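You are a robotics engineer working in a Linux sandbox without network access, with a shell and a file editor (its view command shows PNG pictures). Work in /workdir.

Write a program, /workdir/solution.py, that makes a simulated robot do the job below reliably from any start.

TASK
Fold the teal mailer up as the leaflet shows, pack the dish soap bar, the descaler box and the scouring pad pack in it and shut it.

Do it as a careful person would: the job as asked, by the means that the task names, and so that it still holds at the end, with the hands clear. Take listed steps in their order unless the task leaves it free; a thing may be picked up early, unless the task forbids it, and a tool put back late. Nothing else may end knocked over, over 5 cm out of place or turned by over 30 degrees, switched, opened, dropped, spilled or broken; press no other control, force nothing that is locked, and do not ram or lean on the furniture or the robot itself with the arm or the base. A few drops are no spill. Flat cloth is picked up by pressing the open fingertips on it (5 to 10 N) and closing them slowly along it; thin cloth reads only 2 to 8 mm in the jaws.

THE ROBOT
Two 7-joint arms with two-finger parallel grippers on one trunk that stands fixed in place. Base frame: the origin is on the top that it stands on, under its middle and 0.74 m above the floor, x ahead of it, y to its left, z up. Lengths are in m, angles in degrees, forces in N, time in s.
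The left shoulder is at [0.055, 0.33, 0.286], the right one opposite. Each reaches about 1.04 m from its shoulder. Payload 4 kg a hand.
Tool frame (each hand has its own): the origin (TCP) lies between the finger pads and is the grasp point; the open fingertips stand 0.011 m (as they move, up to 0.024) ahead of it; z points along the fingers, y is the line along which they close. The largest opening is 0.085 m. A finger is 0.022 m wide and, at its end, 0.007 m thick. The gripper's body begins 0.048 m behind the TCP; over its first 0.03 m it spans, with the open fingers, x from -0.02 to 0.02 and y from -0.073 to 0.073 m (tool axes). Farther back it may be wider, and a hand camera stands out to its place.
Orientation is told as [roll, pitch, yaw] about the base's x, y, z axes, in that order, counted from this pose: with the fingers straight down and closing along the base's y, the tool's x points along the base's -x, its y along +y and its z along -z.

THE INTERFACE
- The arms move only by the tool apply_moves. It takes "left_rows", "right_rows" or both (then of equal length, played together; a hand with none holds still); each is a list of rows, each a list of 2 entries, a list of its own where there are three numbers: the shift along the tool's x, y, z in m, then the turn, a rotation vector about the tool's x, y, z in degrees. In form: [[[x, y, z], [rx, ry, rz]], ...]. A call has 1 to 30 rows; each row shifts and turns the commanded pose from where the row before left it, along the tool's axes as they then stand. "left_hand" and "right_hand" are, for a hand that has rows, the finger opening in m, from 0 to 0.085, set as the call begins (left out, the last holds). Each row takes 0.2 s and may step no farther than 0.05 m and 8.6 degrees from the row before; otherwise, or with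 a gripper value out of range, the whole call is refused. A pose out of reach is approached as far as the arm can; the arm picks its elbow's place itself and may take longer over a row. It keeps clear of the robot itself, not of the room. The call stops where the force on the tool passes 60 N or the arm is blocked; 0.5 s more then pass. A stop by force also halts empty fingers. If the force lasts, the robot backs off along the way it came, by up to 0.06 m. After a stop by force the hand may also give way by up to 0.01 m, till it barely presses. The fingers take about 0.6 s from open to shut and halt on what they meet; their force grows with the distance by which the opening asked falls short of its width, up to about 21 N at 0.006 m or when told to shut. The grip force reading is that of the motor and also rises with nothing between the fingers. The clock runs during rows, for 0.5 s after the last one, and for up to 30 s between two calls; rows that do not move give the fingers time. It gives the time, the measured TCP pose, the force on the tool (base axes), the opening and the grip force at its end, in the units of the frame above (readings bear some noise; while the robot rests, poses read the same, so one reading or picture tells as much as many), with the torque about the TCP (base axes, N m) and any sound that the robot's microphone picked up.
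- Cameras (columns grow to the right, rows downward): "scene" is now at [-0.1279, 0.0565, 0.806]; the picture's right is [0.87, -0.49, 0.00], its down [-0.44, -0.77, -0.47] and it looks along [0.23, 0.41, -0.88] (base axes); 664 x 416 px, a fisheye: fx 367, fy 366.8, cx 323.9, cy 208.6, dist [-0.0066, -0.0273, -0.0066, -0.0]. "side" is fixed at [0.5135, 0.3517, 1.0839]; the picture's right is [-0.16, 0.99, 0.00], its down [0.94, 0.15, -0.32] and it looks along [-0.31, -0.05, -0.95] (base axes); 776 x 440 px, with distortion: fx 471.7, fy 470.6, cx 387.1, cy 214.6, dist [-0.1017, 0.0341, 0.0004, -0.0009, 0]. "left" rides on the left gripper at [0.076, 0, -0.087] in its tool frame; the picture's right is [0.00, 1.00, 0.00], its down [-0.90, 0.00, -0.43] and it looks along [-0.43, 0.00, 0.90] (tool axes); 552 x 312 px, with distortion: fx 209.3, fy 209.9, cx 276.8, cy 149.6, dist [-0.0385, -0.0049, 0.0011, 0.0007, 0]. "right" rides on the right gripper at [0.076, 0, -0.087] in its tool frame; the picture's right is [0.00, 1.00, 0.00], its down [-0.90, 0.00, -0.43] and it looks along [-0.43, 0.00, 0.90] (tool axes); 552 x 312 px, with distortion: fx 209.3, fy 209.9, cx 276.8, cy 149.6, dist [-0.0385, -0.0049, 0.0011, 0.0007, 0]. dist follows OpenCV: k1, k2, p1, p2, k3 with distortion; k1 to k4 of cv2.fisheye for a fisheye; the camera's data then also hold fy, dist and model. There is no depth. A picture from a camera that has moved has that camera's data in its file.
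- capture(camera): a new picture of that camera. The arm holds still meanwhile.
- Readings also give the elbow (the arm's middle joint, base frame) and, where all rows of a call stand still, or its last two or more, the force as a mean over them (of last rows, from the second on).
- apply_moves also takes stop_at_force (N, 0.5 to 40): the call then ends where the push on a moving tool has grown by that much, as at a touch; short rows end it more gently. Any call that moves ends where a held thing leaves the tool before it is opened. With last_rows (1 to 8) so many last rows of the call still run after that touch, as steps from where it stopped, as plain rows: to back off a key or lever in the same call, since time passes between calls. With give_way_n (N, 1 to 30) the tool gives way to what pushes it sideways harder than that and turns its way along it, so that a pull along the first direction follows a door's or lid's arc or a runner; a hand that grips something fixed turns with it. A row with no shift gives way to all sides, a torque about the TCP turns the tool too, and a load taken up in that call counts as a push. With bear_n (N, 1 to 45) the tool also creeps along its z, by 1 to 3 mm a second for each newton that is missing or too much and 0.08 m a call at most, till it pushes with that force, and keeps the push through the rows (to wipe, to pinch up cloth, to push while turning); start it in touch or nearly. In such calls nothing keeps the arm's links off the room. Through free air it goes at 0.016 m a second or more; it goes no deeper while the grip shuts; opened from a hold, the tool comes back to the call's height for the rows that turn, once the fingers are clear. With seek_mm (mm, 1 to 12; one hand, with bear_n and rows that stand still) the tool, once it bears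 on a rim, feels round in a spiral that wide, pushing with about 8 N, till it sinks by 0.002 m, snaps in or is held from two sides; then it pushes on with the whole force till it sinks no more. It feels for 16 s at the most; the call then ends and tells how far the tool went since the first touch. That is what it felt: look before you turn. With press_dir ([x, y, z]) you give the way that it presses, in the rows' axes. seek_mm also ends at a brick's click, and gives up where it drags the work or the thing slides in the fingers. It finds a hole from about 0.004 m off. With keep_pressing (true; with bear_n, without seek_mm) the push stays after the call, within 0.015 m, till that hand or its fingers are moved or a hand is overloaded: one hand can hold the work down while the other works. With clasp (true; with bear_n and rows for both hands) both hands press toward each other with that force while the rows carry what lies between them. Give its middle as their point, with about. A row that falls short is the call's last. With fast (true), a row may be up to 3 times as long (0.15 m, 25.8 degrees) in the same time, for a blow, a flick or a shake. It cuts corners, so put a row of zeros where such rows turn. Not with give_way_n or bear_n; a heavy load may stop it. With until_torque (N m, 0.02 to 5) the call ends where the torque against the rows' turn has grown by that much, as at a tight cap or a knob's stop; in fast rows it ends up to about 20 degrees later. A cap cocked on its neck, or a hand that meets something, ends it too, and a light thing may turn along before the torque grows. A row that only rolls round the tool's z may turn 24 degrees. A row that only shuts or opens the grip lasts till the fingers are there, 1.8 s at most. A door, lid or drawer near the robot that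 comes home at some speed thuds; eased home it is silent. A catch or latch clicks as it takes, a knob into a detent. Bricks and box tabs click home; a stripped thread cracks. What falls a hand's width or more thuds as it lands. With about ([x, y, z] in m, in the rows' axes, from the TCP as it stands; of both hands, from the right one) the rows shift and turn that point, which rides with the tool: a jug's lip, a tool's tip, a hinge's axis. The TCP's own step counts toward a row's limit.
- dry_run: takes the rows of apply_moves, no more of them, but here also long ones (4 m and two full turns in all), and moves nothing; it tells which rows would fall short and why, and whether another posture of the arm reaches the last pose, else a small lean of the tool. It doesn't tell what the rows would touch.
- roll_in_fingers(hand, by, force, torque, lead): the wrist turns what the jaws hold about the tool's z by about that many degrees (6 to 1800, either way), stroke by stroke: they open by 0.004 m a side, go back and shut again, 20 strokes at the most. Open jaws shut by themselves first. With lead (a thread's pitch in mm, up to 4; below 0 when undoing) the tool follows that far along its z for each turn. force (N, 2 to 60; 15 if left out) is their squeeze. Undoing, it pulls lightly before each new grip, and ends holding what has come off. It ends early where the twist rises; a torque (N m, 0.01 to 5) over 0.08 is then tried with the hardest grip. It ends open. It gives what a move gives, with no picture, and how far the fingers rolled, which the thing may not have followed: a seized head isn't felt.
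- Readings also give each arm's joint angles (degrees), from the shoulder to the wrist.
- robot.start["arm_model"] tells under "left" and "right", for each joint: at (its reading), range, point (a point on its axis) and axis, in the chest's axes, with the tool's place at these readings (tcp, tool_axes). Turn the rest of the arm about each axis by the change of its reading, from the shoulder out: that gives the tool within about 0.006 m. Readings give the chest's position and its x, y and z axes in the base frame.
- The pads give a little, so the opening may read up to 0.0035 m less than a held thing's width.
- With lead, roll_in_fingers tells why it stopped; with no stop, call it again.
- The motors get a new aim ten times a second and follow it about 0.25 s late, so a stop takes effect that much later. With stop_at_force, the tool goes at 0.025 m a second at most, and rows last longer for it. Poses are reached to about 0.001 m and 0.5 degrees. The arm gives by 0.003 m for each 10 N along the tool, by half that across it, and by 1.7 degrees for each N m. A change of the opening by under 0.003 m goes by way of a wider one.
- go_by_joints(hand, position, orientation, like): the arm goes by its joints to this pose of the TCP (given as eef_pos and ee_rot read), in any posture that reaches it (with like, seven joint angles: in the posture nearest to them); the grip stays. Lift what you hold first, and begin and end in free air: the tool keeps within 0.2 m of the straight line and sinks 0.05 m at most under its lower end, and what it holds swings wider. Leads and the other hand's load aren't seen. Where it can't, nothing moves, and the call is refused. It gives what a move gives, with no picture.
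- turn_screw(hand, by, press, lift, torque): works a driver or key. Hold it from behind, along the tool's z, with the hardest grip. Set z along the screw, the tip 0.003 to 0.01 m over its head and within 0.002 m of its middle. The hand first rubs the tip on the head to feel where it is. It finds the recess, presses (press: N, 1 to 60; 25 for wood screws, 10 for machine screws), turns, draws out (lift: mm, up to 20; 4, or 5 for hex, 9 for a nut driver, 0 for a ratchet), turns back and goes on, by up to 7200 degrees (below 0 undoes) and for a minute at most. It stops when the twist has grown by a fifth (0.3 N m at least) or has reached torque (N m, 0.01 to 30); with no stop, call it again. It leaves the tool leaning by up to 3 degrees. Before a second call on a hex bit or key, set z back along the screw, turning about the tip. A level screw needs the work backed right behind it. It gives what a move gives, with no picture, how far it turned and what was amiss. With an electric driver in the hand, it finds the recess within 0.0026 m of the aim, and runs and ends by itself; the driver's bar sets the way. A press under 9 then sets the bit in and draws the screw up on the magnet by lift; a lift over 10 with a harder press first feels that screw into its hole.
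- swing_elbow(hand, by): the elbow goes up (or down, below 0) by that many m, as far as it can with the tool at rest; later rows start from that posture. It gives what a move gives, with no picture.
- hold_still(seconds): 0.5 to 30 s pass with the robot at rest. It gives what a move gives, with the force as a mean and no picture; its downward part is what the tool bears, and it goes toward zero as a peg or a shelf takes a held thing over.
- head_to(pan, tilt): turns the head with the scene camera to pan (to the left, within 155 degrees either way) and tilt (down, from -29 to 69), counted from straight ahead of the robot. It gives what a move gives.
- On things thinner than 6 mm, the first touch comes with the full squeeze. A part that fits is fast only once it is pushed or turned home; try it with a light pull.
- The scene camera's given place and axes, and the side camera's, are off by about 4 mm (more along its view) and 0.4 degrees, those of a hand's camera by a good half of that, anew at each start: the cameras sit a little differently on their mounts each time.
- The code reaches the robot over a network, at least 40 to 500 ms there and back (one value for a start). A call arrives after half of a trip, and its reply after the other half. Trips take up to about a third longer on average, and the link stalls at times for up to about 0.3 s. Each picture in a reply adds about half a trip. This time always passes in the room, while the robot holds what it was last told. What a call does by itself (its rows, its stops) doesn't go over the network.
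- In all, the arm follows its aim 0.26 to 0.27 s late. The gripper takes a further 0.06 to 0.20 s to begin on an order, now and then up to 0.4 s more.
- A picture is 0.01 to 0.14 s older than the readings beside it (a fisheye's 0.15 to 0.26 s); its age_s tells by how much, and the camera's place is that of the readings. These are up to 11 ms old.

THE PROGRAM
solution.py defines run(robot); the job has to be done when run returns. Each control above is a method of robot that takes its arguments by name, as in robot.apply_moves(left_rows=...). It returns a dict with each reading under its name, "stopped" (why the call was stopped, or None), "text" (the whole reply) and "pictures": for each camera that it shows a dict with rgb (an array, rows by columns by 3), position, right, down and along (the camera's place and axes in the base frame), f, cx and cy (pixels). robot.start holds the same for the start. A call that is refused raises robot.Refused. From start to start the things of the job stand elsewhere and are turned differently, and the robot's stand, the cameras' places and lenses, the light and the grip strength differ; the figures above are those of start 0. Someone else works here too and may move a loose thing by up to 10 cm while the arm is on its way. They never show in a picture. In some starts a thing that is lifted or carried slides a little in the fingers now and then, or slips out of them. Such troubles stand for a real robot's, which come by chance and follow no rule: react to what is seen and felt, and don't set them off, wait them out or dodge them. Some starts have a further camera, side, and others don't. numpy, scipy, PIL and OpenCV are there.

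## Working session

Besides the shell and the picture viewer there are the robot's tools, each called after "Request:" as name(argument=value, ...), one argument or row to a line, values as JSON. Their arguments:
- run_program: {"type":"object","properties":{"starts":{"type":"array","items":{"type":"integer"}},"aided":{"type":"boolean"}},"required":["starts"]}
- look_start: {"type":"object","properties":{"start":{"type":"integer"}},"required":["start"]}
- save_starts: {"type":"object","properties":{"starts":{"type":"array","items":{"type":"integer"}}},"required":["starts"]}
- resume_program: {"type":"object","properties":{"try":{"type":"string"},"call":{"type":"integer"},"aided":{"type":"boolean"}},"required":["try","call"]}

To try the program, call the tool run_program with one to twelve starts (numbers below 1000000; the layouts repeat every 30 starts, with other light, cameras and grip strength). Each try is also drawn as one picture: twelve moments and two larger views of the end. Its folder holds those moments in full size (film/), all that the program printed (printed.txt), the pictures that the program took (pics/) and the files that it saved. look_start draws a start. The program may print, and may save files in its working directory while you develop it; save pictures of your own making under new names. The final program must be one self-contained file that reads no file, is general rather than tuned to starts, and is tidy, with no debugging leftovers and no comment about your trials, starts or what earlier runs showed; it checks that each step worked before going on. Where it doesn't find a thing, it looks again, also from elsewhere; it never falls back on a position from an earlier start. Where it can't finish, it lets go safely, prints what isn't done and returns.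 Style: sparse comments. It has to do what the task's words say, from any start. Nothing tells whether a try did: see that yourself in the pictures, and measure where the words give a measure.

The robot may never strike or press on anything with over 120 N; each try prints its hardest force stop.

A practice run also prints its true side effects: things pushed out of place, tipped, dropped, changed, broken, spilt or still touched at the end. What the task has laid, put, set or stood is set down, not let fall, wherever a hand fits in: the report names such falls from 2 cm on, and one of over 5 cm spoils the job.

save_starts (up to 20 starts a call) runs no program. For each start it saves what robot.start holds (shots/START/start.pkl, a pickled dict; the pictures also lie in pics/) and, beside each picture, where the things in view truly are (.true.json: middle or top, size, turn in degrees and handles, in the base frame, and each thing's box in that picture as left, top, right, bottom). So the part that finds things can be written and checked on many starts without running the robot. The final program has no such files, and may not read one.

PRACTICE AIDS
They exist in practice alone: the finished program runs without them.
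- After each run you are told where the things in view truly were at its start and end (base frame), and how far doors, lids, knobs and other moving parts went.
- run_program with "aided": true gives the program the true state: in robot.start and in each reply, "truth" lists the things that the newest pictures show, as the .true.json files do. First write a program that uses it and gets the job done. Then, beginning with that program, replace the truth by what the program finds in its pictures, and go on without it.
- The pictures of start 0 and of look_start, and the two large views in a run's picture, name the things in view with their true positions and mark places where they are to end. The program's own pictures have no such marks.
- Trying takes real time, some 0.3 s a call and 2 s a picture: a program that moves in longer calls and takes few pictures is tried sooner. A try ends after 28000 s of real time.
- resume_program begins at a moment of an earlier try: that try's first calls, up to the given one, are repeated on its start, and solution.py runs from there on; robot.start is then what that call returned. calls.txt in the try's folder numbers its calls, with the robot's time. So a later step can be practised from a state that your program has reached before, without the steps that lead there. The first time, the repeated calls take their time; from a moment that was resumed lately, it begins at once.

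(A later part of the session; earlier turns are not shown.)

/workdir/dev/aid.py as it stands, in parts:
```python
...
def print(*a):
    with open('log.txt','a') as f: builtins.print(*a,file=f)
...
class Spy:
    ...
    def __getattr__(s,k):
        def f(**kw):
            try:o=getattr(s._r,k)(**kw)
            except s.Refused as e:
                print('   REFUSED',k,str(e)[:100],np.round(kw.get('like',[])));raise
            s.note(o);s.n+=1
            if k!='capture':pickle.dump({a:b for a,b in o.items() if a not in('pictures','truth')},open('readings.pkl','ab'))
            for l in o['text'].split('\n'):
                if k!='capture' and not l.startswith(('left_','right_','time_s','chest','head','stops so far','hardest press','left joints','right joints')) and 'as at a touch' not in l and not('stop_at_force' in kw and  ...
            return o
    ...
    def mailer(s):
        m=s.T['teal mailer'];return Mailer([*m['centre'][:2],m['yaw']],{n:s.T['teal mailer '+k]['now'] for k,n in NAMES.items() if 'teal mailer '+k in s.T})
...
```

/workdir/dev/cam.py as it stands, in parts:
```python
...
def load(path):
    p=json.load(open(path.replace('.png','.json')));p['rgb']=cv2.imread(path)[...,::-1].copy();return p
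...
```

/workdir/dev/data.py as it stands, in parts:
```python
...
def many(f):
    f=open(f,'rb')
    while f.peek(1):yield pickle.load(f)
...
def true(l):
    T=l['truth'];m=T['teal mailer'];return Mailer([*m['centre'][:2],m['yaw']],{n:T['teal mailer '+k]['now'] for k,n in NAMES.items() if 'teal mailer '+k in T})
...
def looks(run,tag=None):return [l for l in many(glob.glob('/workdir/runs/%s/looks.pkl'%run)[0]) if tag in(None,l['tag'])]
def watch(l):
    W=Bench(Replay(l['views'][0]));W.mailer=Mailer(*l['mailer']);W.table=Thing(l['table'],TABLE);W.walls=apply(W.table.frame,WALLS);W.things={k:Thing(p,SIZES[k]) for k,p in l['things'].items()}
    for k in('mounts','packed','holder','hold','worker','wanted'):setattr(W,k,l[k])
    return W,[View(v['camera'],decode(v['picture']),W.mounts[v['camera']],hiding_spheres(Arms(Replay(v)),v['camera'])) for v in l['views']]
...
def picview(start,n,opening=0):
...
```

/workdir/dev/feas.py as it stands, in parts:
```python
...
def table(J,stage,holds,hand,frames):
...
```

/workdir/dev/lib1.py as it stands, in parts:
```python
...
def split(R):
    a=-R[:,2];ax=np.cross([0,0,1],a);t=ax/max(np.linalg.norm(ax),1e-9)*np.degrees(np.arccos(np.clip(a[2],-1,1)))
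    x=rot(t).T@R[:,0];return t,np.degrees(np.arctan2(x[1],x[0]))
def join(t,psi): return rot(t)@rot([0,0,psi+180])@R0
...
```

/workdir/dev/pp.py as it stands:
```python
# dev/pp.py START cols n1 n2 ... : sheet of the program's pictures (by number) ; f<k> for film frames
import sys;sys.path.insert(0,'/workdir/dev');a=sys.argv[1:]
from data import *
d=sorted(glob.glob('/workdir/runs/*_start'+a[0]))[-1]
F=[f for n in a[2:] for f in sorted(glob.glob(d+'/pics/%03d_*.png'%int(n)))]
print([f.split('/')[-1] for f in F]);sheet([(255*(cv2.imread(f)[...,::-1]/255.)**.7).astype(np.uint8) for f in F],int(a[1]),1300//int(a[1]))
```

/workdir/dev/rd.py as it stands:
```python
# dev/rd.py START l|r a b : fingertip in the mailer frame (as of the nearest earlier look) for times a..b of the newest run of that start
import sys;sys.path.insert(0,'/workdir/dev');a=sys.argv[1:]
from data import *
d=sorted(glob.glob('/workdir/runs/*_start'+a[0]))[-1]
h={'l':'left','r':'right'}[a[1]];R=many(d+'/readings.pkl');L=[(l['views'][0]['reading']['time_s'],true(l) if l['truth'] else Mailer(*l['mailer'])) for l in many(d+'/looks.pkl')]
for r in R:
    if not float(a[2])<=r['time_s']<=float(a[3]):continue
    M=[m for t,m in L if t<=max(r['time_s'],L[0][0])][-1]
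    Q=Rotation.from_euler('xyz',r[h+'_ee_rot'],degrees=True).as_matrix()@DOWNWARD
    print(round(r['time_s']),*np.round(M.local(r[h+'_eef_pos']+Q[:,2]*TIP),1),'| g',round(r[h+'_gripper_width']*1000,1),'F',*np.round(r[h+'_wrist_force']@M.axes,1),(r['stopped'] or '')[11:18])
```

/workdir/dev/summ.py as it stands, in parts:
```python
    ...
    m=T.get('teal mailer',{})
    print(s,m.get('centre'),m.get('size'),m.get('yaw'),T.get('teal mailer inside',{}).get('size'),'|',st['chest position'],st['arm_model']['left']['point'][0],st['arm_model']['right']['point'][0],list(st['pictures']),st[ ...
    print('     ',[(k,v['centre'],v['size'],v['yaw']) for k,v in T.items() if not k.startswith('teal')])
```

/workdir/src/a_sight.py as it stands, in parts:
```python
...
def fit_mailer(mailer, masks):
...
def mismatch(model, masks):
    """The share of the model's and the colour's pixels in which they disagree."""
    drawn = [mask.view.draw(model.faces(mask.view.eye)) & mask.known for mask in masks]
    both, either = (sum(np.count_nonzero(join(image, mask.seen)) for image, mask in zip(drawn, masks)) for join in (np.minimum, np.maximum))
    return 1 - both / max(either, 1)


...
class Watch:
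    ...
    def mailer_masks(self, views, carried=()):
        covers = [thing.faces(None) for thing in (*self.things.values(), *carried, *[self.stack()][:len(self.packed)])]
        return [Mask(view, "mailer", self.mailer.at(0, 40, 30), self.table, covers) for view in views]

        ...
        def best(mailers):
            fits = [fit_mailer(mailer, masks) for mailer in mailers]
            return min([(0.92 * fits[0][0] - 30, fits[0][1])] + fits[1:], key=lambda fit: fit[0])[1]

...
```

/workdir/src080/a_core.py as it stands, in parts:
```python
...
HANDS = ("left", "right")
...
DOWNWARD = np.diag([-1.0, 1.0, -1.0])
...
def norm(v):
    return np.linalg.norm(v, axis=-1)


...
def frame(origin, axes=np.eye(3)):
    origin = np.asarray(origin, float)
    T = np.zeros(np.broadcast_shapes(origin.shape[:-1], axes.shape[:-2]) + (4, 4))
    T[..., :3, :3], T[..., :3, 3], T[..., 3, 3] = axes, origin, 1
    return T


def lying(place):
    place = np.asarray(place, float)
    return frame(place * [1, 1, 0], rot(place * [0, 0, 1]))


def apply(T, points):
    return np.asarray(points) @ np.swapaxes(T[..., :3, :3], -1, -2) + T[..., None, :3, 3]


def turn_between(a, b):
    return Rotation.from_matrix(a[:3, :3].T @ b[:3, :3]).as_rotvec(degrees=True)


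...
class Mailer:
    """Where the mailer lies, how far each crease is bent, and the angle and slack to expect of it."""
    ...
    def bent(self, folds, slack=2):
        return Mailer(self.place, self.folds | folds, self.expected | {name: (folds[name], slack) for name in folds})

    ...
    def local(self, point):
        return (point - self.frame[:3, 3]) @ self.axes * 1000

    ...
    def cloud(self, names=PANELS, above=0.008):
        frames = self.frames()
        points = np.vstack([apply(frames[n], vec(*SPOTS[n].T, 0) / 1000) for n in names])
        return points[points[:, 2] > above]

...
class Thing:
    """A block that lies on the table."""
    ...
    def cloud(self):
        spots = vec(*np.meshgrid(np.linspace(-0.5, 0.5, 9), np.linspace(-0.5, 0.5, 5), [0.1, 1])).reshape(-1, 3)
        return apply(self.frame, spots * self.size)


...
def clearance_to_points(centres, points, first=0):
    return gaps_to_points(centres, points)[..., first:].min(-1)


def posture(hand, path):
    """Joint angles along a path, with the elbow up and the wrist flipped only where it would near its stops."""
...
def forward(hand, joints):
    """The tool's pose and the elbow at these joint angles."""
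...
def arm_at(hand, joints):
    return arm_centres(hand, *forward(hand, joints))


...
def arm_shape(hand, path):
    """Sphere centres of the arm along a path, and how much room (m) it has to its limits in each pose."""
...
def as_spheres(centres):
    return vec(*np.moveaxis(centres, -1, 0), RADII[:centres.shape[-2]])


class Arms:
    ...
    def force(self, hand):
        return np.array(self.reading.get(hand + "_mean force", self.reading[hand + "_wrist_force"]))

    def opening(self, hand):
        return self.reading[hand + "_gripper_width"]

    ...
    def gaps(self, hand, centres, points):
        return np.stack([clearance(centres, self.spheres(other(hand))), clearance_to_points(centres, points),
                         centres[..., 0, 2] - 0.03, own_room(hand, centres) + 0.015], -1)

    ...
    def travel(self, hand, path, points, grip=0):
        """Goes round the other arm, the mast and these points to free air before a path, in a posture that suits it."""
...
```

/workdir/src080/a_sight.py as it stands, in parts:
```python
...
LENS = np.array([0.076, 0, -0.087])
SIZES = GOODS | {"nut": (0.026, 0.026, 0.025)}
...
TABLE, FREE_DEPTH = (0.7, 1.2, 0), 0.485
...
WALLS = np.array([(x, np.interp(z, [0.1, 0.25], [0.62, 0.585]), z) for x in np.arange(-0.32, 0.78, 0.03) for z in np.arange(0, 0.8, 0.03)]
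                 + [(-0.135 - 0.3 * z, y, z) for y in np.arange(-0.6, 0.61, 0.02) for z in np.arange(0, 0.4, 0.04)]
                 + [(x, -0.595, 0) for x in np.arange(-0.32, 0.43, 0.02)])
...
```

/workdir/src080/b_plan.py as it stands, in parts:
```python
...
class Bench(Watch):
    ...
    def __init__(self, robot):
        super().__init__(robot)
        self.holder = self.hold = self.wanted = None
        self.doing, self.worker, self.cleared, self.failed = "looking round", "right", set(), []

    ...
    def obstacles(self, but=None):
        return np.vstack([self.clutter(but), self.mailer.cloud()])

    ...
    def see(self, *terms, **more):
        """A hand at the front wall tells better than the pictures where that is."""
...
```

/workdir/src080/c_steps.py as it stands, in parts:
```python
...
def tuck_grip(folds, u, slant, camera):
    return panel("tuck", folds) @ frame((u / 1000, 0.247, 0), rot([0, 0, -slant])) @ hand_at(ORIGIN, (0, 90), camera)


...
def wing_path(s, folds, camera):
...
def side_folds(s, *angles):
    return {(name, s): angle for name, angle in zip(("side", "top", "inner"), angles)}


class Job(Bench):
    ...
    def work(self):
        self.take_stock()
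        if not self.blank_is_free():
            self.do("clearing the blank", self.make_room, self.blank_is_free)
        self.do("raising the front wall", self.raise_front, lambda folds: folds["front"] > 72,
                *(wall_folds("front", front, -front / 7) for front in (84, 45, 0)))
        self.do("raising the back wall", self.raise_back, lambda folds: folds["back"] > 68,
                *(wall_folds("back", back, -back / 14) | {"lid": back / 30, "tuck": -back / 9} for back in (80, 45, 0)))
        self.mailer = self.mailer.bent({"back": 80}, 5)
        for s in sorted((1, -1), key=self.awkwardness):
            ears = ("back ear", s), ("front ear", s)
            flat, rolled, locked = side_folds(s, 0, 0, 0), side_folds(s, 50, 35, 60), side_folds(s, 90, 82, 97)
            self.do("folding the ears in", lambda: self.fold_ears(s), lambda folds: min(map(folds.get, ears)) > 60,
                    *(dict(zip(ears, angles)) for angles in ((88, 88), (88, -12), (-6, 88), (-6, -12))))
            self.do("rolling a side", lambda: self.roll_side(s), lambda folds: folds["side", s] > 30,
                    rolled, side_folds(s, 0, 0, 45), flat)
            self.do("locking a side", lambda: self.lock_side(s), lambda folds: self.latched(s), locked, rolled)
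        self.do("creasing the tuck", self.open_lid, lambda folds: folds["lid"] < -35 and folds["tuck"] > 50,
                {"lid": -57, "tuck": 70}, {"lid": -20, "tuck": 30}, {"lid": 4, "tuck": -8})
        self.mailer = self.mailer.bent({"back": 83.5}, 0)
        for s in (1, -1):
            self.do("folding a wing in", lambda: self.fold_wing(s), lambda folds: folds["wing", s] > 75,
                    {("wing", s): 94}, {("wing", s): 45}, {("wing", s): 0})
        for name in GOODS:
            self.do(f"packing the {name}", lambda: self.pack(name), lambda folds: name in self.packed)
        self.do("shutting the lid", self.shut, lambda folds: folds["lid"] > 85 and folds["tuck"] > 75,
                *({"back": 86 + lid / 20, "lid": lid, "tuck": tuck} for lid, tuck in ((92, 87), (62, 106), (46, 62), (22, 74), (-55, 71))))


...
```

```bash
cd /workdir/dev; export OMP_NUM_THREADS=1 OPENBLAS_NUM_THREADS=1; sed -n 32,46p ../runs/079_start142/log.txt | cut -c1-200; python3 rd.py 142 r 325 392; echo; python3 rd.py 140 r 240 275;  python3 pp.py 165 3 174 175 193 194 199 206 207 216 230
```

```text
== raising the back wall
carry right 12 [  0.315  -0.291 320.96 ]
  see slr 0.02 e0,-2,-0 #167 t282 L0.3,-0.0,-0.2 R-0.0,-0.0,-0.0 M338,-240,57 
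set_up r 315 -291 -39 [4, 0] 0.018 (array([-168.,   10.,   22.]), array([-0.42,  0.42]), -174) 64.4 s
  see slr 0.02 e-0,1,-0 #186 t318 L0.0,0.1,0.0 R-0.4,-0.0,-0.1 M315,-292,-39 
  see sr 0.02 e1,-0,0 #195 t332 L-6.1,6.4,30.0 R0.0,0.1,0.0 M315,-292,-39 t-=2
pulled #202 t350 L-1.5,4.4,29.7 R-2.8,3.4,-0.3 M315,-298,-40 tilt1 ba=9 li=12 tu=-37 s-=-5 t-=5
  see sr 0.04 e-0,-0,-1 #214 t370 L-1.2,3.9,29.0 R-0.1,0.2,-0.1 M316,-298,-39 ba=72 tu=-13 s-=0 t-=3
over #218 t382 L-1.1,3.3,28.9 R-1.7,3.6,11.4 M315,-299,-40 fr=76 ba=145 li=8 be+=-19 be-=-19
 see sr 0.05 {ba=83 be+=-4 be-=-8 li=9 tu=-11} e0,-1,0 #227 t394 L-1.4,2.5,28.8 R0.0,-0.2,-0.1 M315,-299,-40 ba=83 li=10 be+=-6 be-=-6
96
96
== folding the ears in
carry right 7 [  0.34   -0.325 272.339]
  see slr 0.03 e-0,1,-0 #236 t409 L-0.1,0.2,0.1 R-0.1,-0.1,0.1 M312,-295,-40 t-=0
326 73.0 -52.8 153.7 | g 0.0 F -0.6 -0.2 0.3 
328 118.8 46.9 144.6 | g 0.0 F 0.9 -0.0 -0.4 
331 44.6 277.8 95.8 | g 0.0 F 0.1 -0.2 -0.4 
332 44.8 277.8 96.2 | g 0.0 F -0.6 -0.4 0.0 
335 45.0 275.6 20.9 | g 60.3 F -1.1 -0.4 -0.7 
338 45.6 257.7 -6.2 | g 60.3 F -0.4 -0.8 -0.4 
341 45.8 234.7 74.3 | g 60.8 F 0.9 2.9 -0.9 
343 44.5 231.7 72.9 | g 3.1 F -1.5 -3.2 -1.1 
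348 44.2 -100.3 139.0 | g 3.1 F -3.5 3.7 0.3 
350 44.0 -100.4 138.8 | g 3.1 F -2.5 3.2 -1.0 
354 45.0 52.4 206.5 | g 3.1 F 0.1 -1.3 2.1 
355 45.1 52.6 205.4 | g 40.2 F -0.6 0.4 0.0 
357 47.1 52.7 267.0 | g 40.2 F -0.2 0.2 -0.1 
358 42.6 39.3 271.0 | g 40.2 F -0.3 -0.6 0.4 
360 42.4 39.6 271.0 | g 0.0 F -0.2 0.5 0.8 
362 70.2 118.9 320.8 | g 0.0 F -0.1 1.1 0.0 
364 44.4 269.3 471.5 | g 0.0 F -0.2 -0.7 -0.7 
367 29.4 223.7 182.3 | g 0.0 F -0.2 0.5 0.1 
369 -9.0 159.4 98.7 | g 0.0 F -0.8 -0.8 -0.5 
370 -13.5 163.5 98.8 | g 0.0 F 0.3 -1.2 0.2 
372 0.9 96.1 35.9 | g 0.0 F 0.4 0.9 0.0 
377 0.5 22.6 41.1 | g 0.0 F 0.1 2.7 2.4 
382 0.4 16.8 34.1 | g 0.0 F -2.4 3.9 11.4 
385 0.8 90.0 32.3 | g 0.0 F 0.5 0.2 0.1 
387 24.3 150.1 97.1 | g 0.0 F 0.3 0.8 -1.1 
389 98.1 167.8 199.6 | g 0.0 F -0.5 -0.4 -0.4 
391 173.1 140.7 363.3 | g 0.0 F 0.1 -0.3 -0.4 

242 -45.2 278.9 96.2 | g 0.2 F 0.7 0.4 0.4 
243 -45.1 279.0 96.3 | g 0.2 F -0.7 -0.4 -0.2 
246 -46.2 279.0 20.8 | g 60.8 F -0.4 0.6 -0.5 
249 -45.9 259.3 -7.4 | g 60.8 F -0.3 0.5 -0.1 
251 -44.8 235.8 73.8 | g 61.1 F 0.6 2.3 0.4 
253 -45.0 232.1 73.7 | g 3.3 F -0.8 -2.7 -0.4 
258 -48.2 -95.3 138.7 | g 3.5 F -0.6 7.4 -1.2 
260 -48.0 -95.8 138.2 | g 3.5 F -1.6 6.1 -1.9 
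263 -47.4 52.6 207.0 | g 3.5 F 1.5 -0.5 -0.9 
265 -47.5 52.7 207.1 | g 40.3 F 0.5 0.3 0.8 
266 -47.0 53.6 268.7 | g 40.3 F -0.7 0.5 -0.5 
267 -49.8 44.1 278.7 | g 40.3 F -0.5 0.7 0.2 
268 -50.4 44.7 278.8 | g 0.0 F 0.5 -0.4 -0.2 
271 -57.4 226.0 400.6 | g 0.0 F -0.2 1.3 -0.3 
273 -33.0 201.7 183.5 | g 0.0 F 0.8 -0.3 -0.6 
275 -6.8 160.9 98.6 | g 0.0 F -0.7 -0.1 -0.1 
['174_scene.png', '175_right.png', '193_scene.png', '194_right.png', '199_right.png', '206_scene.png', '207_right.png', '216_left.png', '230_left.png']
```

View /workdir/a.png

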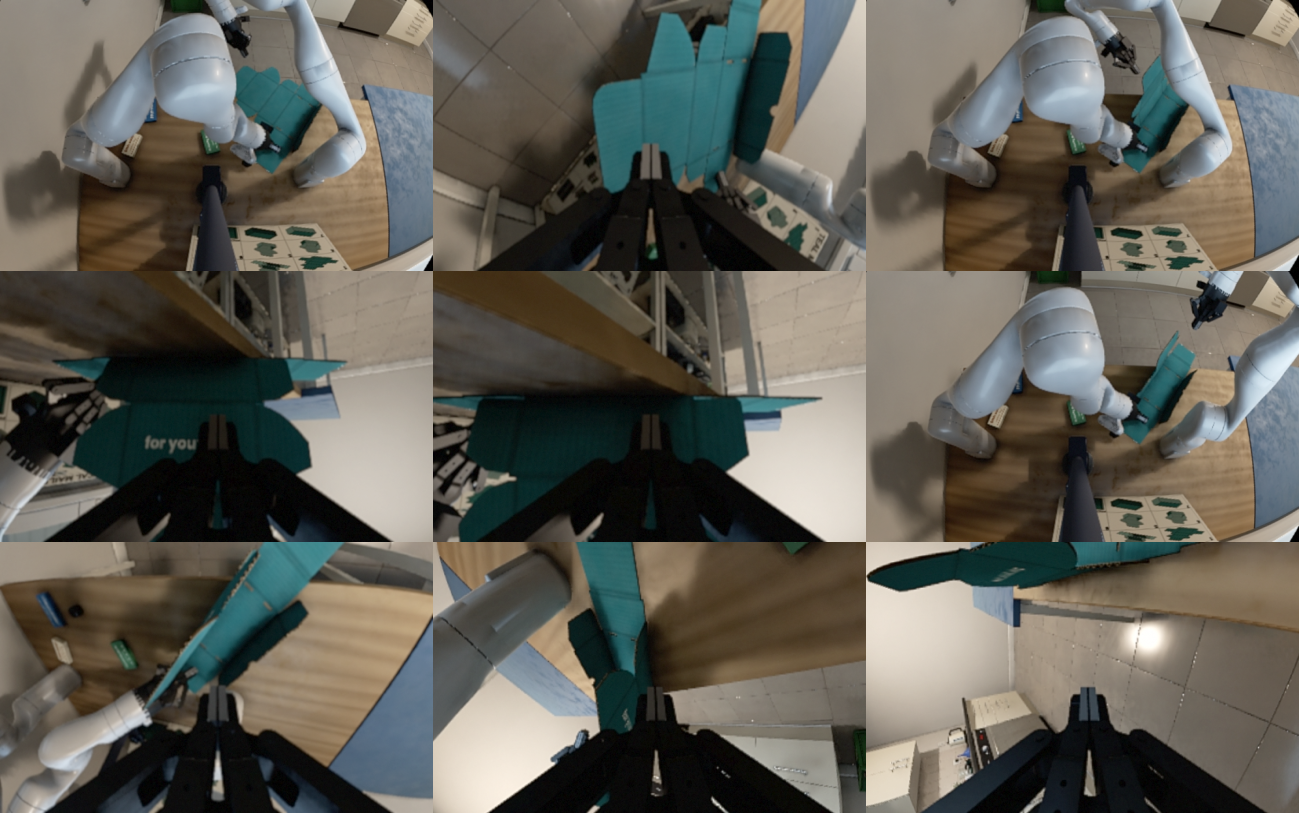

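```bash
cd /workdir/dev; export OMP_NUM_THREADS=1 OPENBLAS_NUM_THREADS=1; cat > t2.py <<'E'
from data import *
def wv(m,s):return m.local(m.cloud([('wing',s)]))[:,1].min()
for f in sorted(glob.glob('/workdir/runs/07[49]_*/looks.pkl'))[int(sys.argv[1])::2]:
    L=[l for l in many(f) if l['tag']=='see' and l['doing']=='folding the ears in' and l['outcomes']]
    if not L:continue
    l=L[-1];s=[*l['outcomes'][0]][0][1];t=true(l);o=[]
    for sl in(2,6):
        W,V=watch(l);W.mailer=W.mailer.bent({'lid':2},sl);W.see(l['outcomes'][:1],V);o+=[round(wv(W.mailer,s)),round(W.mailer.folds['back']),round(W.mailer.folds['lid'])]
    print(f.split('/')[-2],round(wv(t,s)),o)
E
python3 t2.py 0 & python3 t2.py 1; wait
```

```text
074_start114 53 [53, 88, 2, 53, 89, 2]
074_start121 53 [53, 89, 1, 53, 90, 0]
074_start124 53 [53, 89, 1, 53, 89, 1]
074_start129 65 [65, 81, 0, 64, 81, 0]
074_start133 52 [52, 89, 1, 52, 90, 1]
074_start140 50 [49, 91, 0, 49, 92, -2]
079_start114 53 [53, 89, 1, 53, 90, 0]
079_start128 53 [51, 91, 0, 51, 91, -1]
079_start131 53 [54, 88, 2, 54, 88, 2]
079_start136 52 [50, 90, 1, 50, 91, 0]
079_start142 38 [37, 93, 4, 37, 93, 4]
079_start146 53 [53, 89, 1, 53, 90, 0]
074_start120 53 [53, 89, 0, 52, 90, -2]
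074_start123 53 [53, 89, 1, 53, 89, 2]
074_start125 53 [52, 90, 0, 52, 90, 0]
074_start131 53 [52, 89, 1, 52, 90, 1]
074_start139 53 [54, 88, 2, 54, 89, 1]
074_start141 52 [53, 90, 0, 52, 90, 0]
079_start121 53 [55, 87, 3, 55, 86, 5]
079_start129 53 [51, 90, 1, 51, 90, 0]
079_start133 53 [53, 89, 2, 53, 89, 1]
079_start140 53 [54, 89, 2, 53, 89, 1]
079_start145 53 [53, 89, 1, 53, 90, 0]
079_start149 53 [54, 89, 2, 54, 89, 1]
```

```bash
cd /workdir/dev; export OMP_NUM_THREADS=1 OPENBLAS_NUM_THREADS=1; cat > t2.py <<'E'
from data import *
for f in sorted(glob.glob('/workdir/runs/07[49]_*/readings.pkl')):
    R=list(many(f));o=[]
    for i,r in enumerate(R[1:-2],1):
        for h in HANDS:
            if abs(r[h+'_gripper_width']-.018)<.002 and abs(R[i-1][h+'_gripper_width']-.05)<.004:o.append([round(norm(np.array(x[h+'_wrist_force']))) for x in R[i-1:i+2]])
    L=[l for l in many(f.replace('readings','looks')) if l['tag']=='see' and l['doing']=='rolling a side' and l['outcomes']];e=[]
    for l in L:
        s=[*l['outcomes'][0]][0][1];t=true(l);W,V=watch(l);W.see([*l['outcomes'],side_folds(s,50,10,25)],V)
        e.append(' '.join('%d/%d'%(t.folds[n,s],W.mailer.folds[n,s]) for n in('side','top','inner')))
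    print(f.split('/')[-2][-3:],o,e)
E
python3 t2.py; cat ../runs/080_start153/printed.txt | cut -c1-400; cat rs.py
```

```text
114 [[1, 2, 2]] ['49/49 30/23 55/60', '89/51 98/32 31/51']
120 [[2, 2, 2], [1, 1, 1]] ['50/50 27/32 58/50', '89/52 98/29 30/54']
121 [[3, 1, 1]] ['49/51 36/30 50/55', '89/51 98/32 33/55']
123 [[2, 1, 1]] ['49/49 34/30 53/58', '89/55 98/38 32/56']
124 [[1, 2, 2]] ['0/0 0/1 0/1', '50/50 29/32 63/57', '89/53 98/34 32/53']
125 [[1, 2, 2], [1, 1, 1]] ['49/50 32/31 57/54', '89/53 98/38 32/54']
129 [] ['0/7 25/7 0/7', '0/7 26/-15 0/35', '0/19 26/12 0/37', '0/15 26/-6 0/0', '0/17 26/0 0/0', '0/16 26/1 0/0', '0/0 27/-7 0/34']
131 [[2, 2, 1], [1, 2, 2], [1, 4, 5], [1, 0, 1]] ['49/51 35/30 53/57', '89/54 98/27 31/61']
133 [[2, 1, 2]] ['49/51 36/24 50/57', '89/54 98/36 32/49']
139 [[2, 1, 3], [1, 1, 1]] ['49/48 29/29 57/59', '89/53 98/35 31/60']
140 [[1, 2, 1], [2, 4, 9]] ['49/50 33/30 56/58', '89/52 98/28 31/56']
141 [[2, 2, 1]] ['49/49 34/36 54/49', '89/54 98/36 32/56']
114 [[1, 1, 3]] ['49/51 33/29 52/51', '89/51 98/29 32/58']
121 [[2, 1, 1]] ['50/49 32/33 57/55', '89/53 98/29 33/56']
128 [[2, 2, 4]] ['50/50 30/33 58/55', '89/53 97/33 34/53']
129 [[2, 2, 2]] ['49/48 35/34 54/58', '89/50 97/36 31/54']
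131 [[2, 2, 1]] ['50/49 33/36 56/54', '89/50 98/31 33/55']
133 [[1, 2, 1]] ['49/51 36/27 48/55', '89/52 98/30 32/58']
136 [[2, 2, 1]] ['49/51 33/34 56/51', '89/53 97/30 34/51']
140 [[2, 3, 2], [1, 5, 11]] ['49/49 29/31 57/57', '89/54 55/31 34/57']
142 [[2, 1, 3], [2, 2, 6]] ['49/50 34/33 52/54', '89/48 79/36 48/64']
145 [[1, 2, 2]] ['50/51 27/31 61/54', '89/52 98/28 32/58']
146 [[1, 1, 1]] ['49/50 35/32 51/56', '89/52 56/33 33/55']
149 [[2, 2, 1], [1, 1, 1], [1, 3, 2], [2, 1, 2], [1, 1, 2]] ['49/49 36/29 49/55', '89/52 98/32 33/55']
folding a wing in: stopped (left hand): the arm was blocked (upper arm on something outside); the commanded pose is now the measured one
folding a wing in: stopped (left hand): the arm was blocked (upper arm on something outside); the commanded pose is now the measured one
folding a wing in: stopped (left hand): the arm was blocked (upper arm on something outside); the commanded pose is now the measured one
# dev/rs.py RUN N 'code' [RUN N 'code' ...] : builds solution.py that restores the state of the look at call N and runs code
import sys,os;sys.path.insert(0,'/workdir/dev')
from data import *
import base64
a=sys.argv[1:];out='@guard\ndef run(J):\n    import base64;A=J.arms;t0=A.reading["time_s"]\n'
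T=[]
for run,n,code in zip(a[::3],a[1::3],a[2::3]):
    l=[l for l in many(glob.glob('/workdir/runs/%s/looks.pkl'%run)[0]) if l['n']==int(n)][-1]
    d={k:v for k,v in l.items() if k!='views'}
    out+='    if abs(t0-%f)<5:\n        d=pickle.loads(base64.b64decode(%r));J.restore(d);J.robot.n=d["n"];J.robot.T=d["truth"]|J.robot.T\n'%(l['views'][-1]['reading']['time_s'],base64.b64encode(pickle.dumps(d)))+''.join('        '+x+'\n' for x in code.split('\n'))
open('/workdir/dev/e99.py','w').write(out+'    print("END")\n')
os.system('/workdir/dev/mk e99')
```

View /workdir/runs/080_start153/film.png

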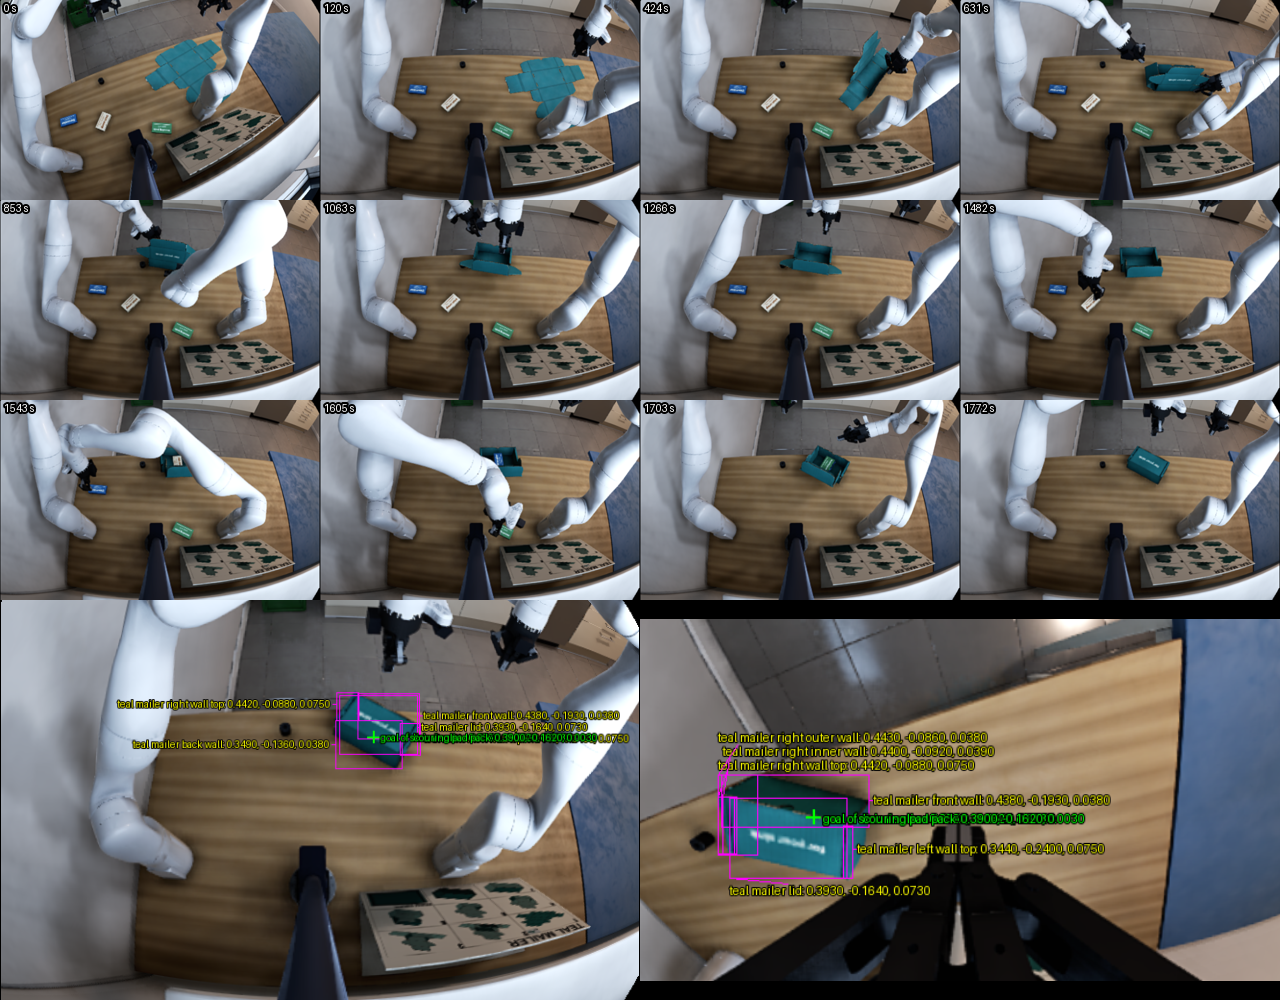

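```bash
cd /workdir/dev; export OMP_NUM_THREADS=1 OPENBLAS_NUM_THREADS=1; awk '$2>1040 && $2<1400 {printf "%s %d %s; ",$1,$2,substr($4,1,2)}' ../runs/080_start153/calls.txt; echo; cat > t2.py <<'E'
from data import *
walls=apply(lying((.41-.275,.07-.225,0)),WALLS)
for f in sorted(glob.glob('/workdir/runs/080_start153/pics/*left.json')):
    n=int(f.split('/')[-1][:-10])
    if not 560<n<780:continue
    p=json.load(open(f));R=np.transpose([p[a] for a in('right','down','along')])@np.array([[0,1,0],[-.902,0,-.431],[-.431,0,.902]]);T=frame(p['position']-R@LENS,R)
    c,r=arm_shape('left',T[None]);print(n,T[:3,3].round(2),T[:3,2].round(2),posture('left',T[None])[0].round(),c[0,-5].round(2),clearance_to_points(c,walls).round(3))
E
python3 t2.py;  ls ../runs/080_start153/pics | grep png | awk -F_ '$1>560 && $1<780' | sed 's/.png//;s/_scene/s/;s/_left/l/;s/_right/r/' | tr '\n' ' '
```

```text
548 1041 go; 549 1042 ap; 550 1042 ca; 551 1043 ca; 552 1043 ca; 553 1049 ap; 554 1050 ap; 555 1052 ap; 556 1054 ap; 557 1056 ap; 558 1057 ap; 559 1058 ap; 560 1061 go; 561 1062 ap; 562 1063 ca; 563 1063 ca; 564 1063 ca; 565 1067 ap; 566 1068 ap; 567 1071 ap; 568 1072 ap; 569 1073 ap; 570 1075 go; 571 1077 go; 572 1078 go; 573 1080 go; 574 1082 go; 575 1086 go; 576 1087 ap; 577 1089 ap; 578 1090 ap; 579 1092 ap; 580 1093 ap; 581 1094 ap; 582 1097 go; 583 1099 ap; 584 1099 ca; 585 1100 ap; 586 1102 go; 587 1104 go; 588 1106 go; 589 1108 go; 590 1110 go; 591 1111 ap; 592 1111 ca; 593 1111 ca; 594 1112 ca; 595 1116 ap; 596 1119 go; 597 1120 ap; 598 1121 ap; 599 1124 go; 600 1125 ap; 601 1126 ca; 602 1126 ca; 603 1126 ca; 604 1130 ap; 605 1132 ap; 606 1134 ap; 607 1135 ap; 608 1137 go; 609 1139 go; 610 1141 go; 611 1143 go; 612 1145 go; 613 1149 go; 614 1150 ap; 615 1152 ap; 616 1153 ap; 617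 1155 ap; 618 1156 ap; 619 1157 ap; 620 1160 go; 621 1162 ap; 622 1162 ca; 623 1163 ap; 624 1165 go; 625 1167 go; 626 1169 go; 627 1171 go; 628 1173 go; 629 1175 go; 630 1176 ap; 631 1176 ca; 632 1176 ca; 633 1177 ca; 634 1183 ap; 635 1186 go; 636 1187 ap; 637 1188 ap; 638 1191 go; 639 1192 ap; 640 1193 ca; 641 1193 ca; 642 1193 ca; 643 1197 ap; 644 1199 ap; 645 1202 ap; 646 1203 ap; 647 1205 go; 648 1207 go; 649 1209 go; 650 1211 go; 651 1213 go; 652 1217 go; 653 1218 ap; 654 1220 ap; 655 1221 ap; 656 1223 ap; 657 1224 ap; 658 1225 ap; 659 1228 go; 660 1230 ap; 661 1230 ca; 662 1232 ap; 663 1235 go; 664 1236 go; 665 1239 go; 666 1241 go; 667 1243 go; 668 1244 ap; 669 1245 ca; 670 1245 ca; 671 1246 ca; 672 1252 ap; 673 1254 go; 674 1255 ap; 675 1256 ap; 676 1259 go; 677 1261 go; 678 1264 go; 679 1265 ap; 680 1266 ca; 681 1266 ca; 682 1266 ca; 683 1270 ap; 684 1272 ap; 685 1274 ap; 686 1278 ap; 687 1280 ap; 688 1282 ap; 689 1284 ap; 690 1285 ap; 691 1287 ap; 692 1288 ap; 693 1289 ap; 694 1292 go; 695 1295 go; 696 1298 go; 697 1299 ap; 698 1300 ap; 699 1304 go; 700 1305 ap; 701 1305 ca; 702 1306 ca; 703 1306 ca; 704 1309 ap; 705 1311 ap; 706 1313 ap; 707 1315 ap; 708 1317 go; 709 1319 go; 710 1320 ap; 711 1321 ca; 712 1321 ca; 713 1321 ca; 714 1323 ap; 715 1329 ap; 716 1332 ap; 717 1335 ap; 718 1335 ca; 719 1337 ap; 720 1339 go; 721 1341 go; 722 1343 ap; 723 1343 ca; 724 1343 ca; 725 1344 ca; 726 1349 ap; 727 1350 ap; 728 1352 ap; 729 1353 ap; 730 1354 ap; 731 1356 go; 732 1359 go; 733 1360 ap; 734 1361 ap; 735 1365 go; 736 1368 go; 737 1369 ap; 738 1369 ca; 739 1370 ca; 740 1370 ca; 741 1373 ap; 742 1375 ap; 743 1377 ap; 744 1381 ap; 745 1382 ap; 746 1384 ap; 747 1386 ap; 748 1387 ap; 749 1388 ap; 750 1390 ap; 751 1391 ap; 752 1393 go; 753 1394 ap; 754 1395 ca; 755 1395 ca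; 756 1395 ca; 757 1399 ap; 
568 [ 0.5  -0.02  0.06] [-0.09 -0.46 -0.88] [ 23.  47.   0.  92. -43.  43. -70.] [0.34 0.21 0.57] [0.1]
576 [ 0.5  -0.02  0.06] [-0.09 -0.46 -0.88] [ 23.  47.   0.  92. -43.  43. -70.] [0.34 0.21 0.57] [0.1]
592 [ 0.5  -0.02  0.06] [-0.09 -0.46 -0.88] [ 24.  47.   0.  92. -42.  43. -71.] [0.34 0.21 0.57] [0.1]
604 [ 0.51 -0.01  0.17] [-0.09 -0.46 -0.88] [ 23.  38.   0.  86. -34.  55. -83.] [0.3  0.23 0.62] [0.09]
625 [0.17 0.04 0.14] [-0.44 -0.59 -0.68] [ 24.  27.   0. 139. -67.  51. -51.] [0.24 0.25 0.66] [0.083]
634 [ 0.42 -0.04  0.31] [-0.   -0.31 -0.95] [ 38.  20.   0.  84. -16.  66. -33.] [0.17 0.24 0.68] [0.086]
643 [0.55 0.05 0.27] [ 0. -0. -1.] [30. 37.  0. 60. -0. 83. -0.] [0.28 0.21 0.62] [0.1]
663 [0.16 0.05 0.13] [-0.46 -0.55 -0.69] [ 24.  29.   0. 139. -64.  50. -43.] [0.25 0.25 0.65] [0.084]
673 [ 0.42 -0.04  0.31] [-0.   -0.31 -0.95] [ 37.  20.   0.  84. -16.  66. -32.] [0.17 0.24 0.68] [0.085]
682 [0.55 0.05 0.27] [-0. -0. -1.] [30. 37.  0. 60. -0. 83. -0.] [0.28 0.21 0.62] [0.1]
702 [0.24 0.05 0.13] [-0.19 -0.74 -0.65] [ 12.  32.   0. 145. -85.  50. -15.] [0.28 0.28 0.64] [0.069]
711 [ 0.43 -0.02  0.31] [-0.   -0.31 -0.95] [ 35.  21.   0.  84. -16.  66. -29.] [0.18 0.25 0.68] [0.084]
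722 [ 0.5  -0.14  0.18] [ 0. -0. -1.] [  47.   53.    0.   47.    0.   80. -126.] [0.29 0.09 0.54] [0.148]
743 [0.55 0.05 0.27] [ 0. -0. -1.] [30. 37.  0. 60.  0. 83. -0.] [0.28 0.21 0.62] [0.1]
753 [0.43 0.11 0.1 ] [-0.29 -0.69 -0.66] [  1.  46.   0. 104. -51.  64. -45.] [0.36 0.32 0.58] [0.054]
759 [0.41 0.05 0.19] [-0.29 -0.69 -0.66] [  8.  35.   0. 105. -52.  67. -57.] [0.3  0.29 0.63] [0.065]
765 [ 0.46 -0.04  0.3 ] [-0.21 -0.22 -0.95] [ 33.  35.   0.  61. -17.  88. -32.] [0.26 0.2  0.63] [0.103]
562r 567s 568l 569r 575s 576l 577r 586r 591s 592l 593r 603s 604l 605r 625l 633s 634l 635r 642s 643l 644r 663l 672s 673l 674r 681s 682l 683r 702l 710s 711l 712r 721s 722l 723r 742s 743l 744r 752s 753l 754r 759l 764s 765l 766r 779s 
```

```bash
cd /workdir/dev; export OMP_NUM_THREADS=1 OPENBLAS_NUM_THREADS=1; cat > t2.py <<'E'
from data import *
import collections
D=collections.defaultdict(list)
for f in sorted(glob.glob('/workdir/runs/07[349]_*/readings.pkl')):
    R=list(many(f));L=[(l['views'][0]['reading']['time_s'],l['doing'],l['table']) for l in many(f.replace('readings','looks'))]
    T=np.linalg.inv(lying(L[-1][2]));best={}
    for i,r in enumerate(R):
        d=([x[1] for x in L if x[0]>=r['time_s']] or ['end'])[0].split(' the')[0]
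        q=np.array(r['left_joint angles']);g=.615-apply(T,[r['left_elbow']])[0,1]
        P=frame(r['left_eef_pos'],Rotation.from_euler('xyz',r['left_ee_rot'],degrees=True).as_matrix()@DOWNWARD)
        if d!='looking round' and g<best.get(d,[9])[0]:best[d]=(round(g,3),round(.615-apply(T,arm_shape('left',P[None])[0][:,-5])[0,1],3),f.split('/')[-2],round(r['time_s']),q.round().astype(int).tolist())
    for d,b in best.items():D[d].append(b)
for d,b in D.items():
    print(d);[print('   ',x) for x in sorted(b)[:3] if x[0]<.15]
E
python3 t2.py; python3 pp.py 153 2 586 625 591 663
```

```text
raising
    (0.114, 0.229, '073_start98', 276, [-14, 45, -38, 115, 47, 36, 35])
folding
rolling a side
locking a side
creasing
    (0.134, 0.14, '079_start142', 971, [35, 2, -6, 120, -27, 37, 5])
folding a wing in
    (0.101, 0.111, '074_start123', 875, [-3, 41, 0, 133, -71, 50, -23])
    (0.128, 0.147, '073_start106', 1137, [-16, 42, -9, 132, 102, -44, 5])
    (0.14, 0.155, '079_start142', 1134, [4, 41, -2, 134, 74, -46, 11])
packing
    (0.096, 0.089, '079_start114', 1094, [-54, 51, 4, 131, -151, -44, 12])
    (0.097, 0.098, '073_start92', 1074, [-4, 31, 2, 142, -5, 14, 3])
    (0.11, 0.159, '073_start118', 1200, [-13, 34, -15, 131, -158, -32, -6])
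shutting
clearing
end
['586_right.png', '625_left.png', '591_scene.png', '663_left.png']
```

View /workdir/a.png

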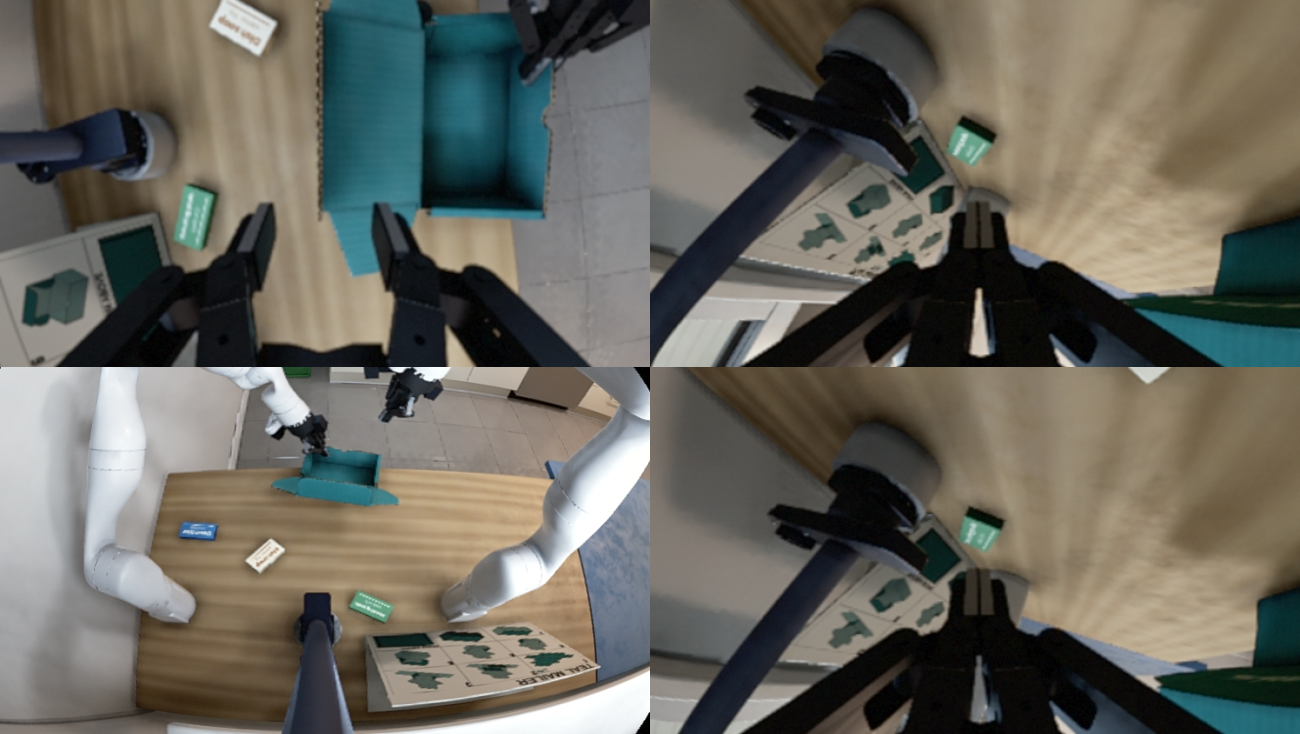

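```bash
cd /workdir/dev; export OMP_NUM_THREADS=1 OPENBLAS_NUM_THREADS=1; cat > t1.py <<'E'
from data import *
m=Mailer([.43,-.06,90]).bent({'front':90},0).bent({'back':83.5},0).bent({'lid':-57,'tuck':70},5)
for s in(1,-1):m=m.bent({('front ear',s):88,('back ear',s):88}|side_folds(s,90,82,97))
W=Job.__new__(Job);W.table=Thing((.135,-.155,0),TABLE);W.walls=apply(W.table.frame,WALLS);W.things={'nut':Thing((.41,.07,0),SIZES['nut'])};W.packed=[];W.mailer=m
M=W.mailer_masks([picview(153,n) for n in (642,643,644)]);m=W.mailer=fit_mailer(fit_mailer(m,M)[1],M)[1];print(m.place,mismatch(m,M))
def tool(n):
    p=picview(153,n).picture;R=np.transpose([p[a] for a in('right','down','along')])@np.array([[0,1,0],[-.902,0,-.431],[-.431,0,.902]]);return frame(p['position']-R@LENS,Rotation.from_matrix(R).as_matrix())
s=1;holds=m.frame@np.array([tuck_grip(m.folds, -s * 35, -s * slant, camera) for slant in (0, 15, 28) for camera in (0, 180)])
hold=min(holds,key=lambda h:norm(turn_between(h,tool(644))))
class A(Arms):
    def __init__(s):s.q={'left':posture('left',tool(643)[None])[0],'right':posture('right',hold[None])[0]};s.aim={h:s.pose(h) for h in HANDS};s.asked=dict.fromkeys(HANDS,0)
    def pose(s,h):return forward(h,s.q[h])[0]
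    def joints(s,h):return s.q[h]
    def spheres(s,h):return as_spheres(arm_at(h,s.q[h]))
    def opening(s,h):return 0
    def leave(s,*a):pass
    def follow(s,*a):pass
    def swing(s,h,q,p=None):s.q[h]=q;c=arm_at(h,q);print(q.round(),c[0].round(2),c[-5].round(2),s.gaps(h,c,W.obstacles()).round(3),clearance_to_points(c,W.walls).round(3))
for cam in(0,180):
    p=m.frame@wing_path(s,m.folds,cam)[0];print(cam,p[0,:3,3].round(2),p[0,:3,2].round(2),arm_shape('left',p)[1].min());A().travel('left',p,W.obstacles())
E
python3 t1.py; grep -h -o "Refused.*\|refused.*" ../runs/07[349]_*/log.txt | cut -c1-160 | sed 's/[0-9.]\+/N/g' | sort | uniq -c | sort -rn | head -5
```

```text
[ 0.44339343 -0.08674687 79.62283745] 0.03379917278574418
0 [0.35 0.12 0.08] [-0.14 -0.74 -0.66] 0.06381123161315917
[ 23.  19.  11.  96. -10.  86. -17.] [0.35 0.21 0.25] [0.19 0.27 0.68] [0.147 0.072 0.22  0.195] 0.072
[ 19.   8.  18. 119. -17.  88. -28.] [0.19 0.24 0.26] [0.12 0.31 0.7 ] [0.19  0.058 0.227 0.105] 0.058
[ 16.  11.  12. 127. -36.  76. -32.] [0.2  0.14 0.23] [0.14 0.31 0.7 ] [0.117 0.059 0.198 0.131] 0.059
[ 12.  15.   5. 135. -55.  63. -37.] [0.23 0.07 0.21] [0.17 0.31 0.69] [0.075 0.06  0.176 0.179] 0.06
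[  9.  18.   0. 141. -71.  53. -41.] [0.25 0.05 0.18] [0.19 0.31 0.69] [0.073 0.059 0.15  0.165] 0.059
180 [0.35 0.12 0.08] [-0.14 -0.74 -0.66] 0.07314809398622357
[ 27.  42. -16.  72.  26.  78. -10.] [0.53 0.1  0.17] [0.31 0.2  0.6 ] [0.117 0.103 0.139 0.236] 0.103
[ 25.  46. -29.  82.  48.  74. -18.] [0.54 0.1  0.12] [0.33 0.2  0.58] [0.074 0.083 0.091 0.176] 0.103
[ 26.  45. -17.  88.  56.  48. -21.] [0.63 0.09 0.1 ] [0.33 0.2  0.58] [0.095 0.072 0.067 0.147] 0.103
[ 27.  43.  -4.  96.  65.  19. -25.] [0.68 0.08 0.09] [0.32 0.2  0.59] [0.13  0.095 0.061 0.136] 0.103
[ 28.  42.  10. 103.  74. -10. -28.] [0.67 0.07 0.09] [0.31 0.2  0.6 ] [0.173 0.096 0.062 0.138] 0.103
[ 20.  20.   9. 120. 101.  -6. -30.] [0.59 0.19 0.19] [0.2  0.28 0.68] [0.188 0.07  0.155 0.204] 0.07
[ 15.   6.   8. 132. 119.  -3. -31.] [0.52 0.25 0.23] [0.1  0.32 0.7 ] [0.18  0.055 0.196 0.189] 0.055
[ 14.   9.   4. 137. 114. -30. -40.] [0.37 0.12 0.17] [0.13 0.31 0.7 ] [0.07  0.057 0.137 0.193] 0.057
[ 13.  12.   0. 142. 110. -53. -47.] [0.23 0.04 0.2 ] [0.15 0.31 0.7 ] [0.06  0.058 0.171 0.173] 0.058
```

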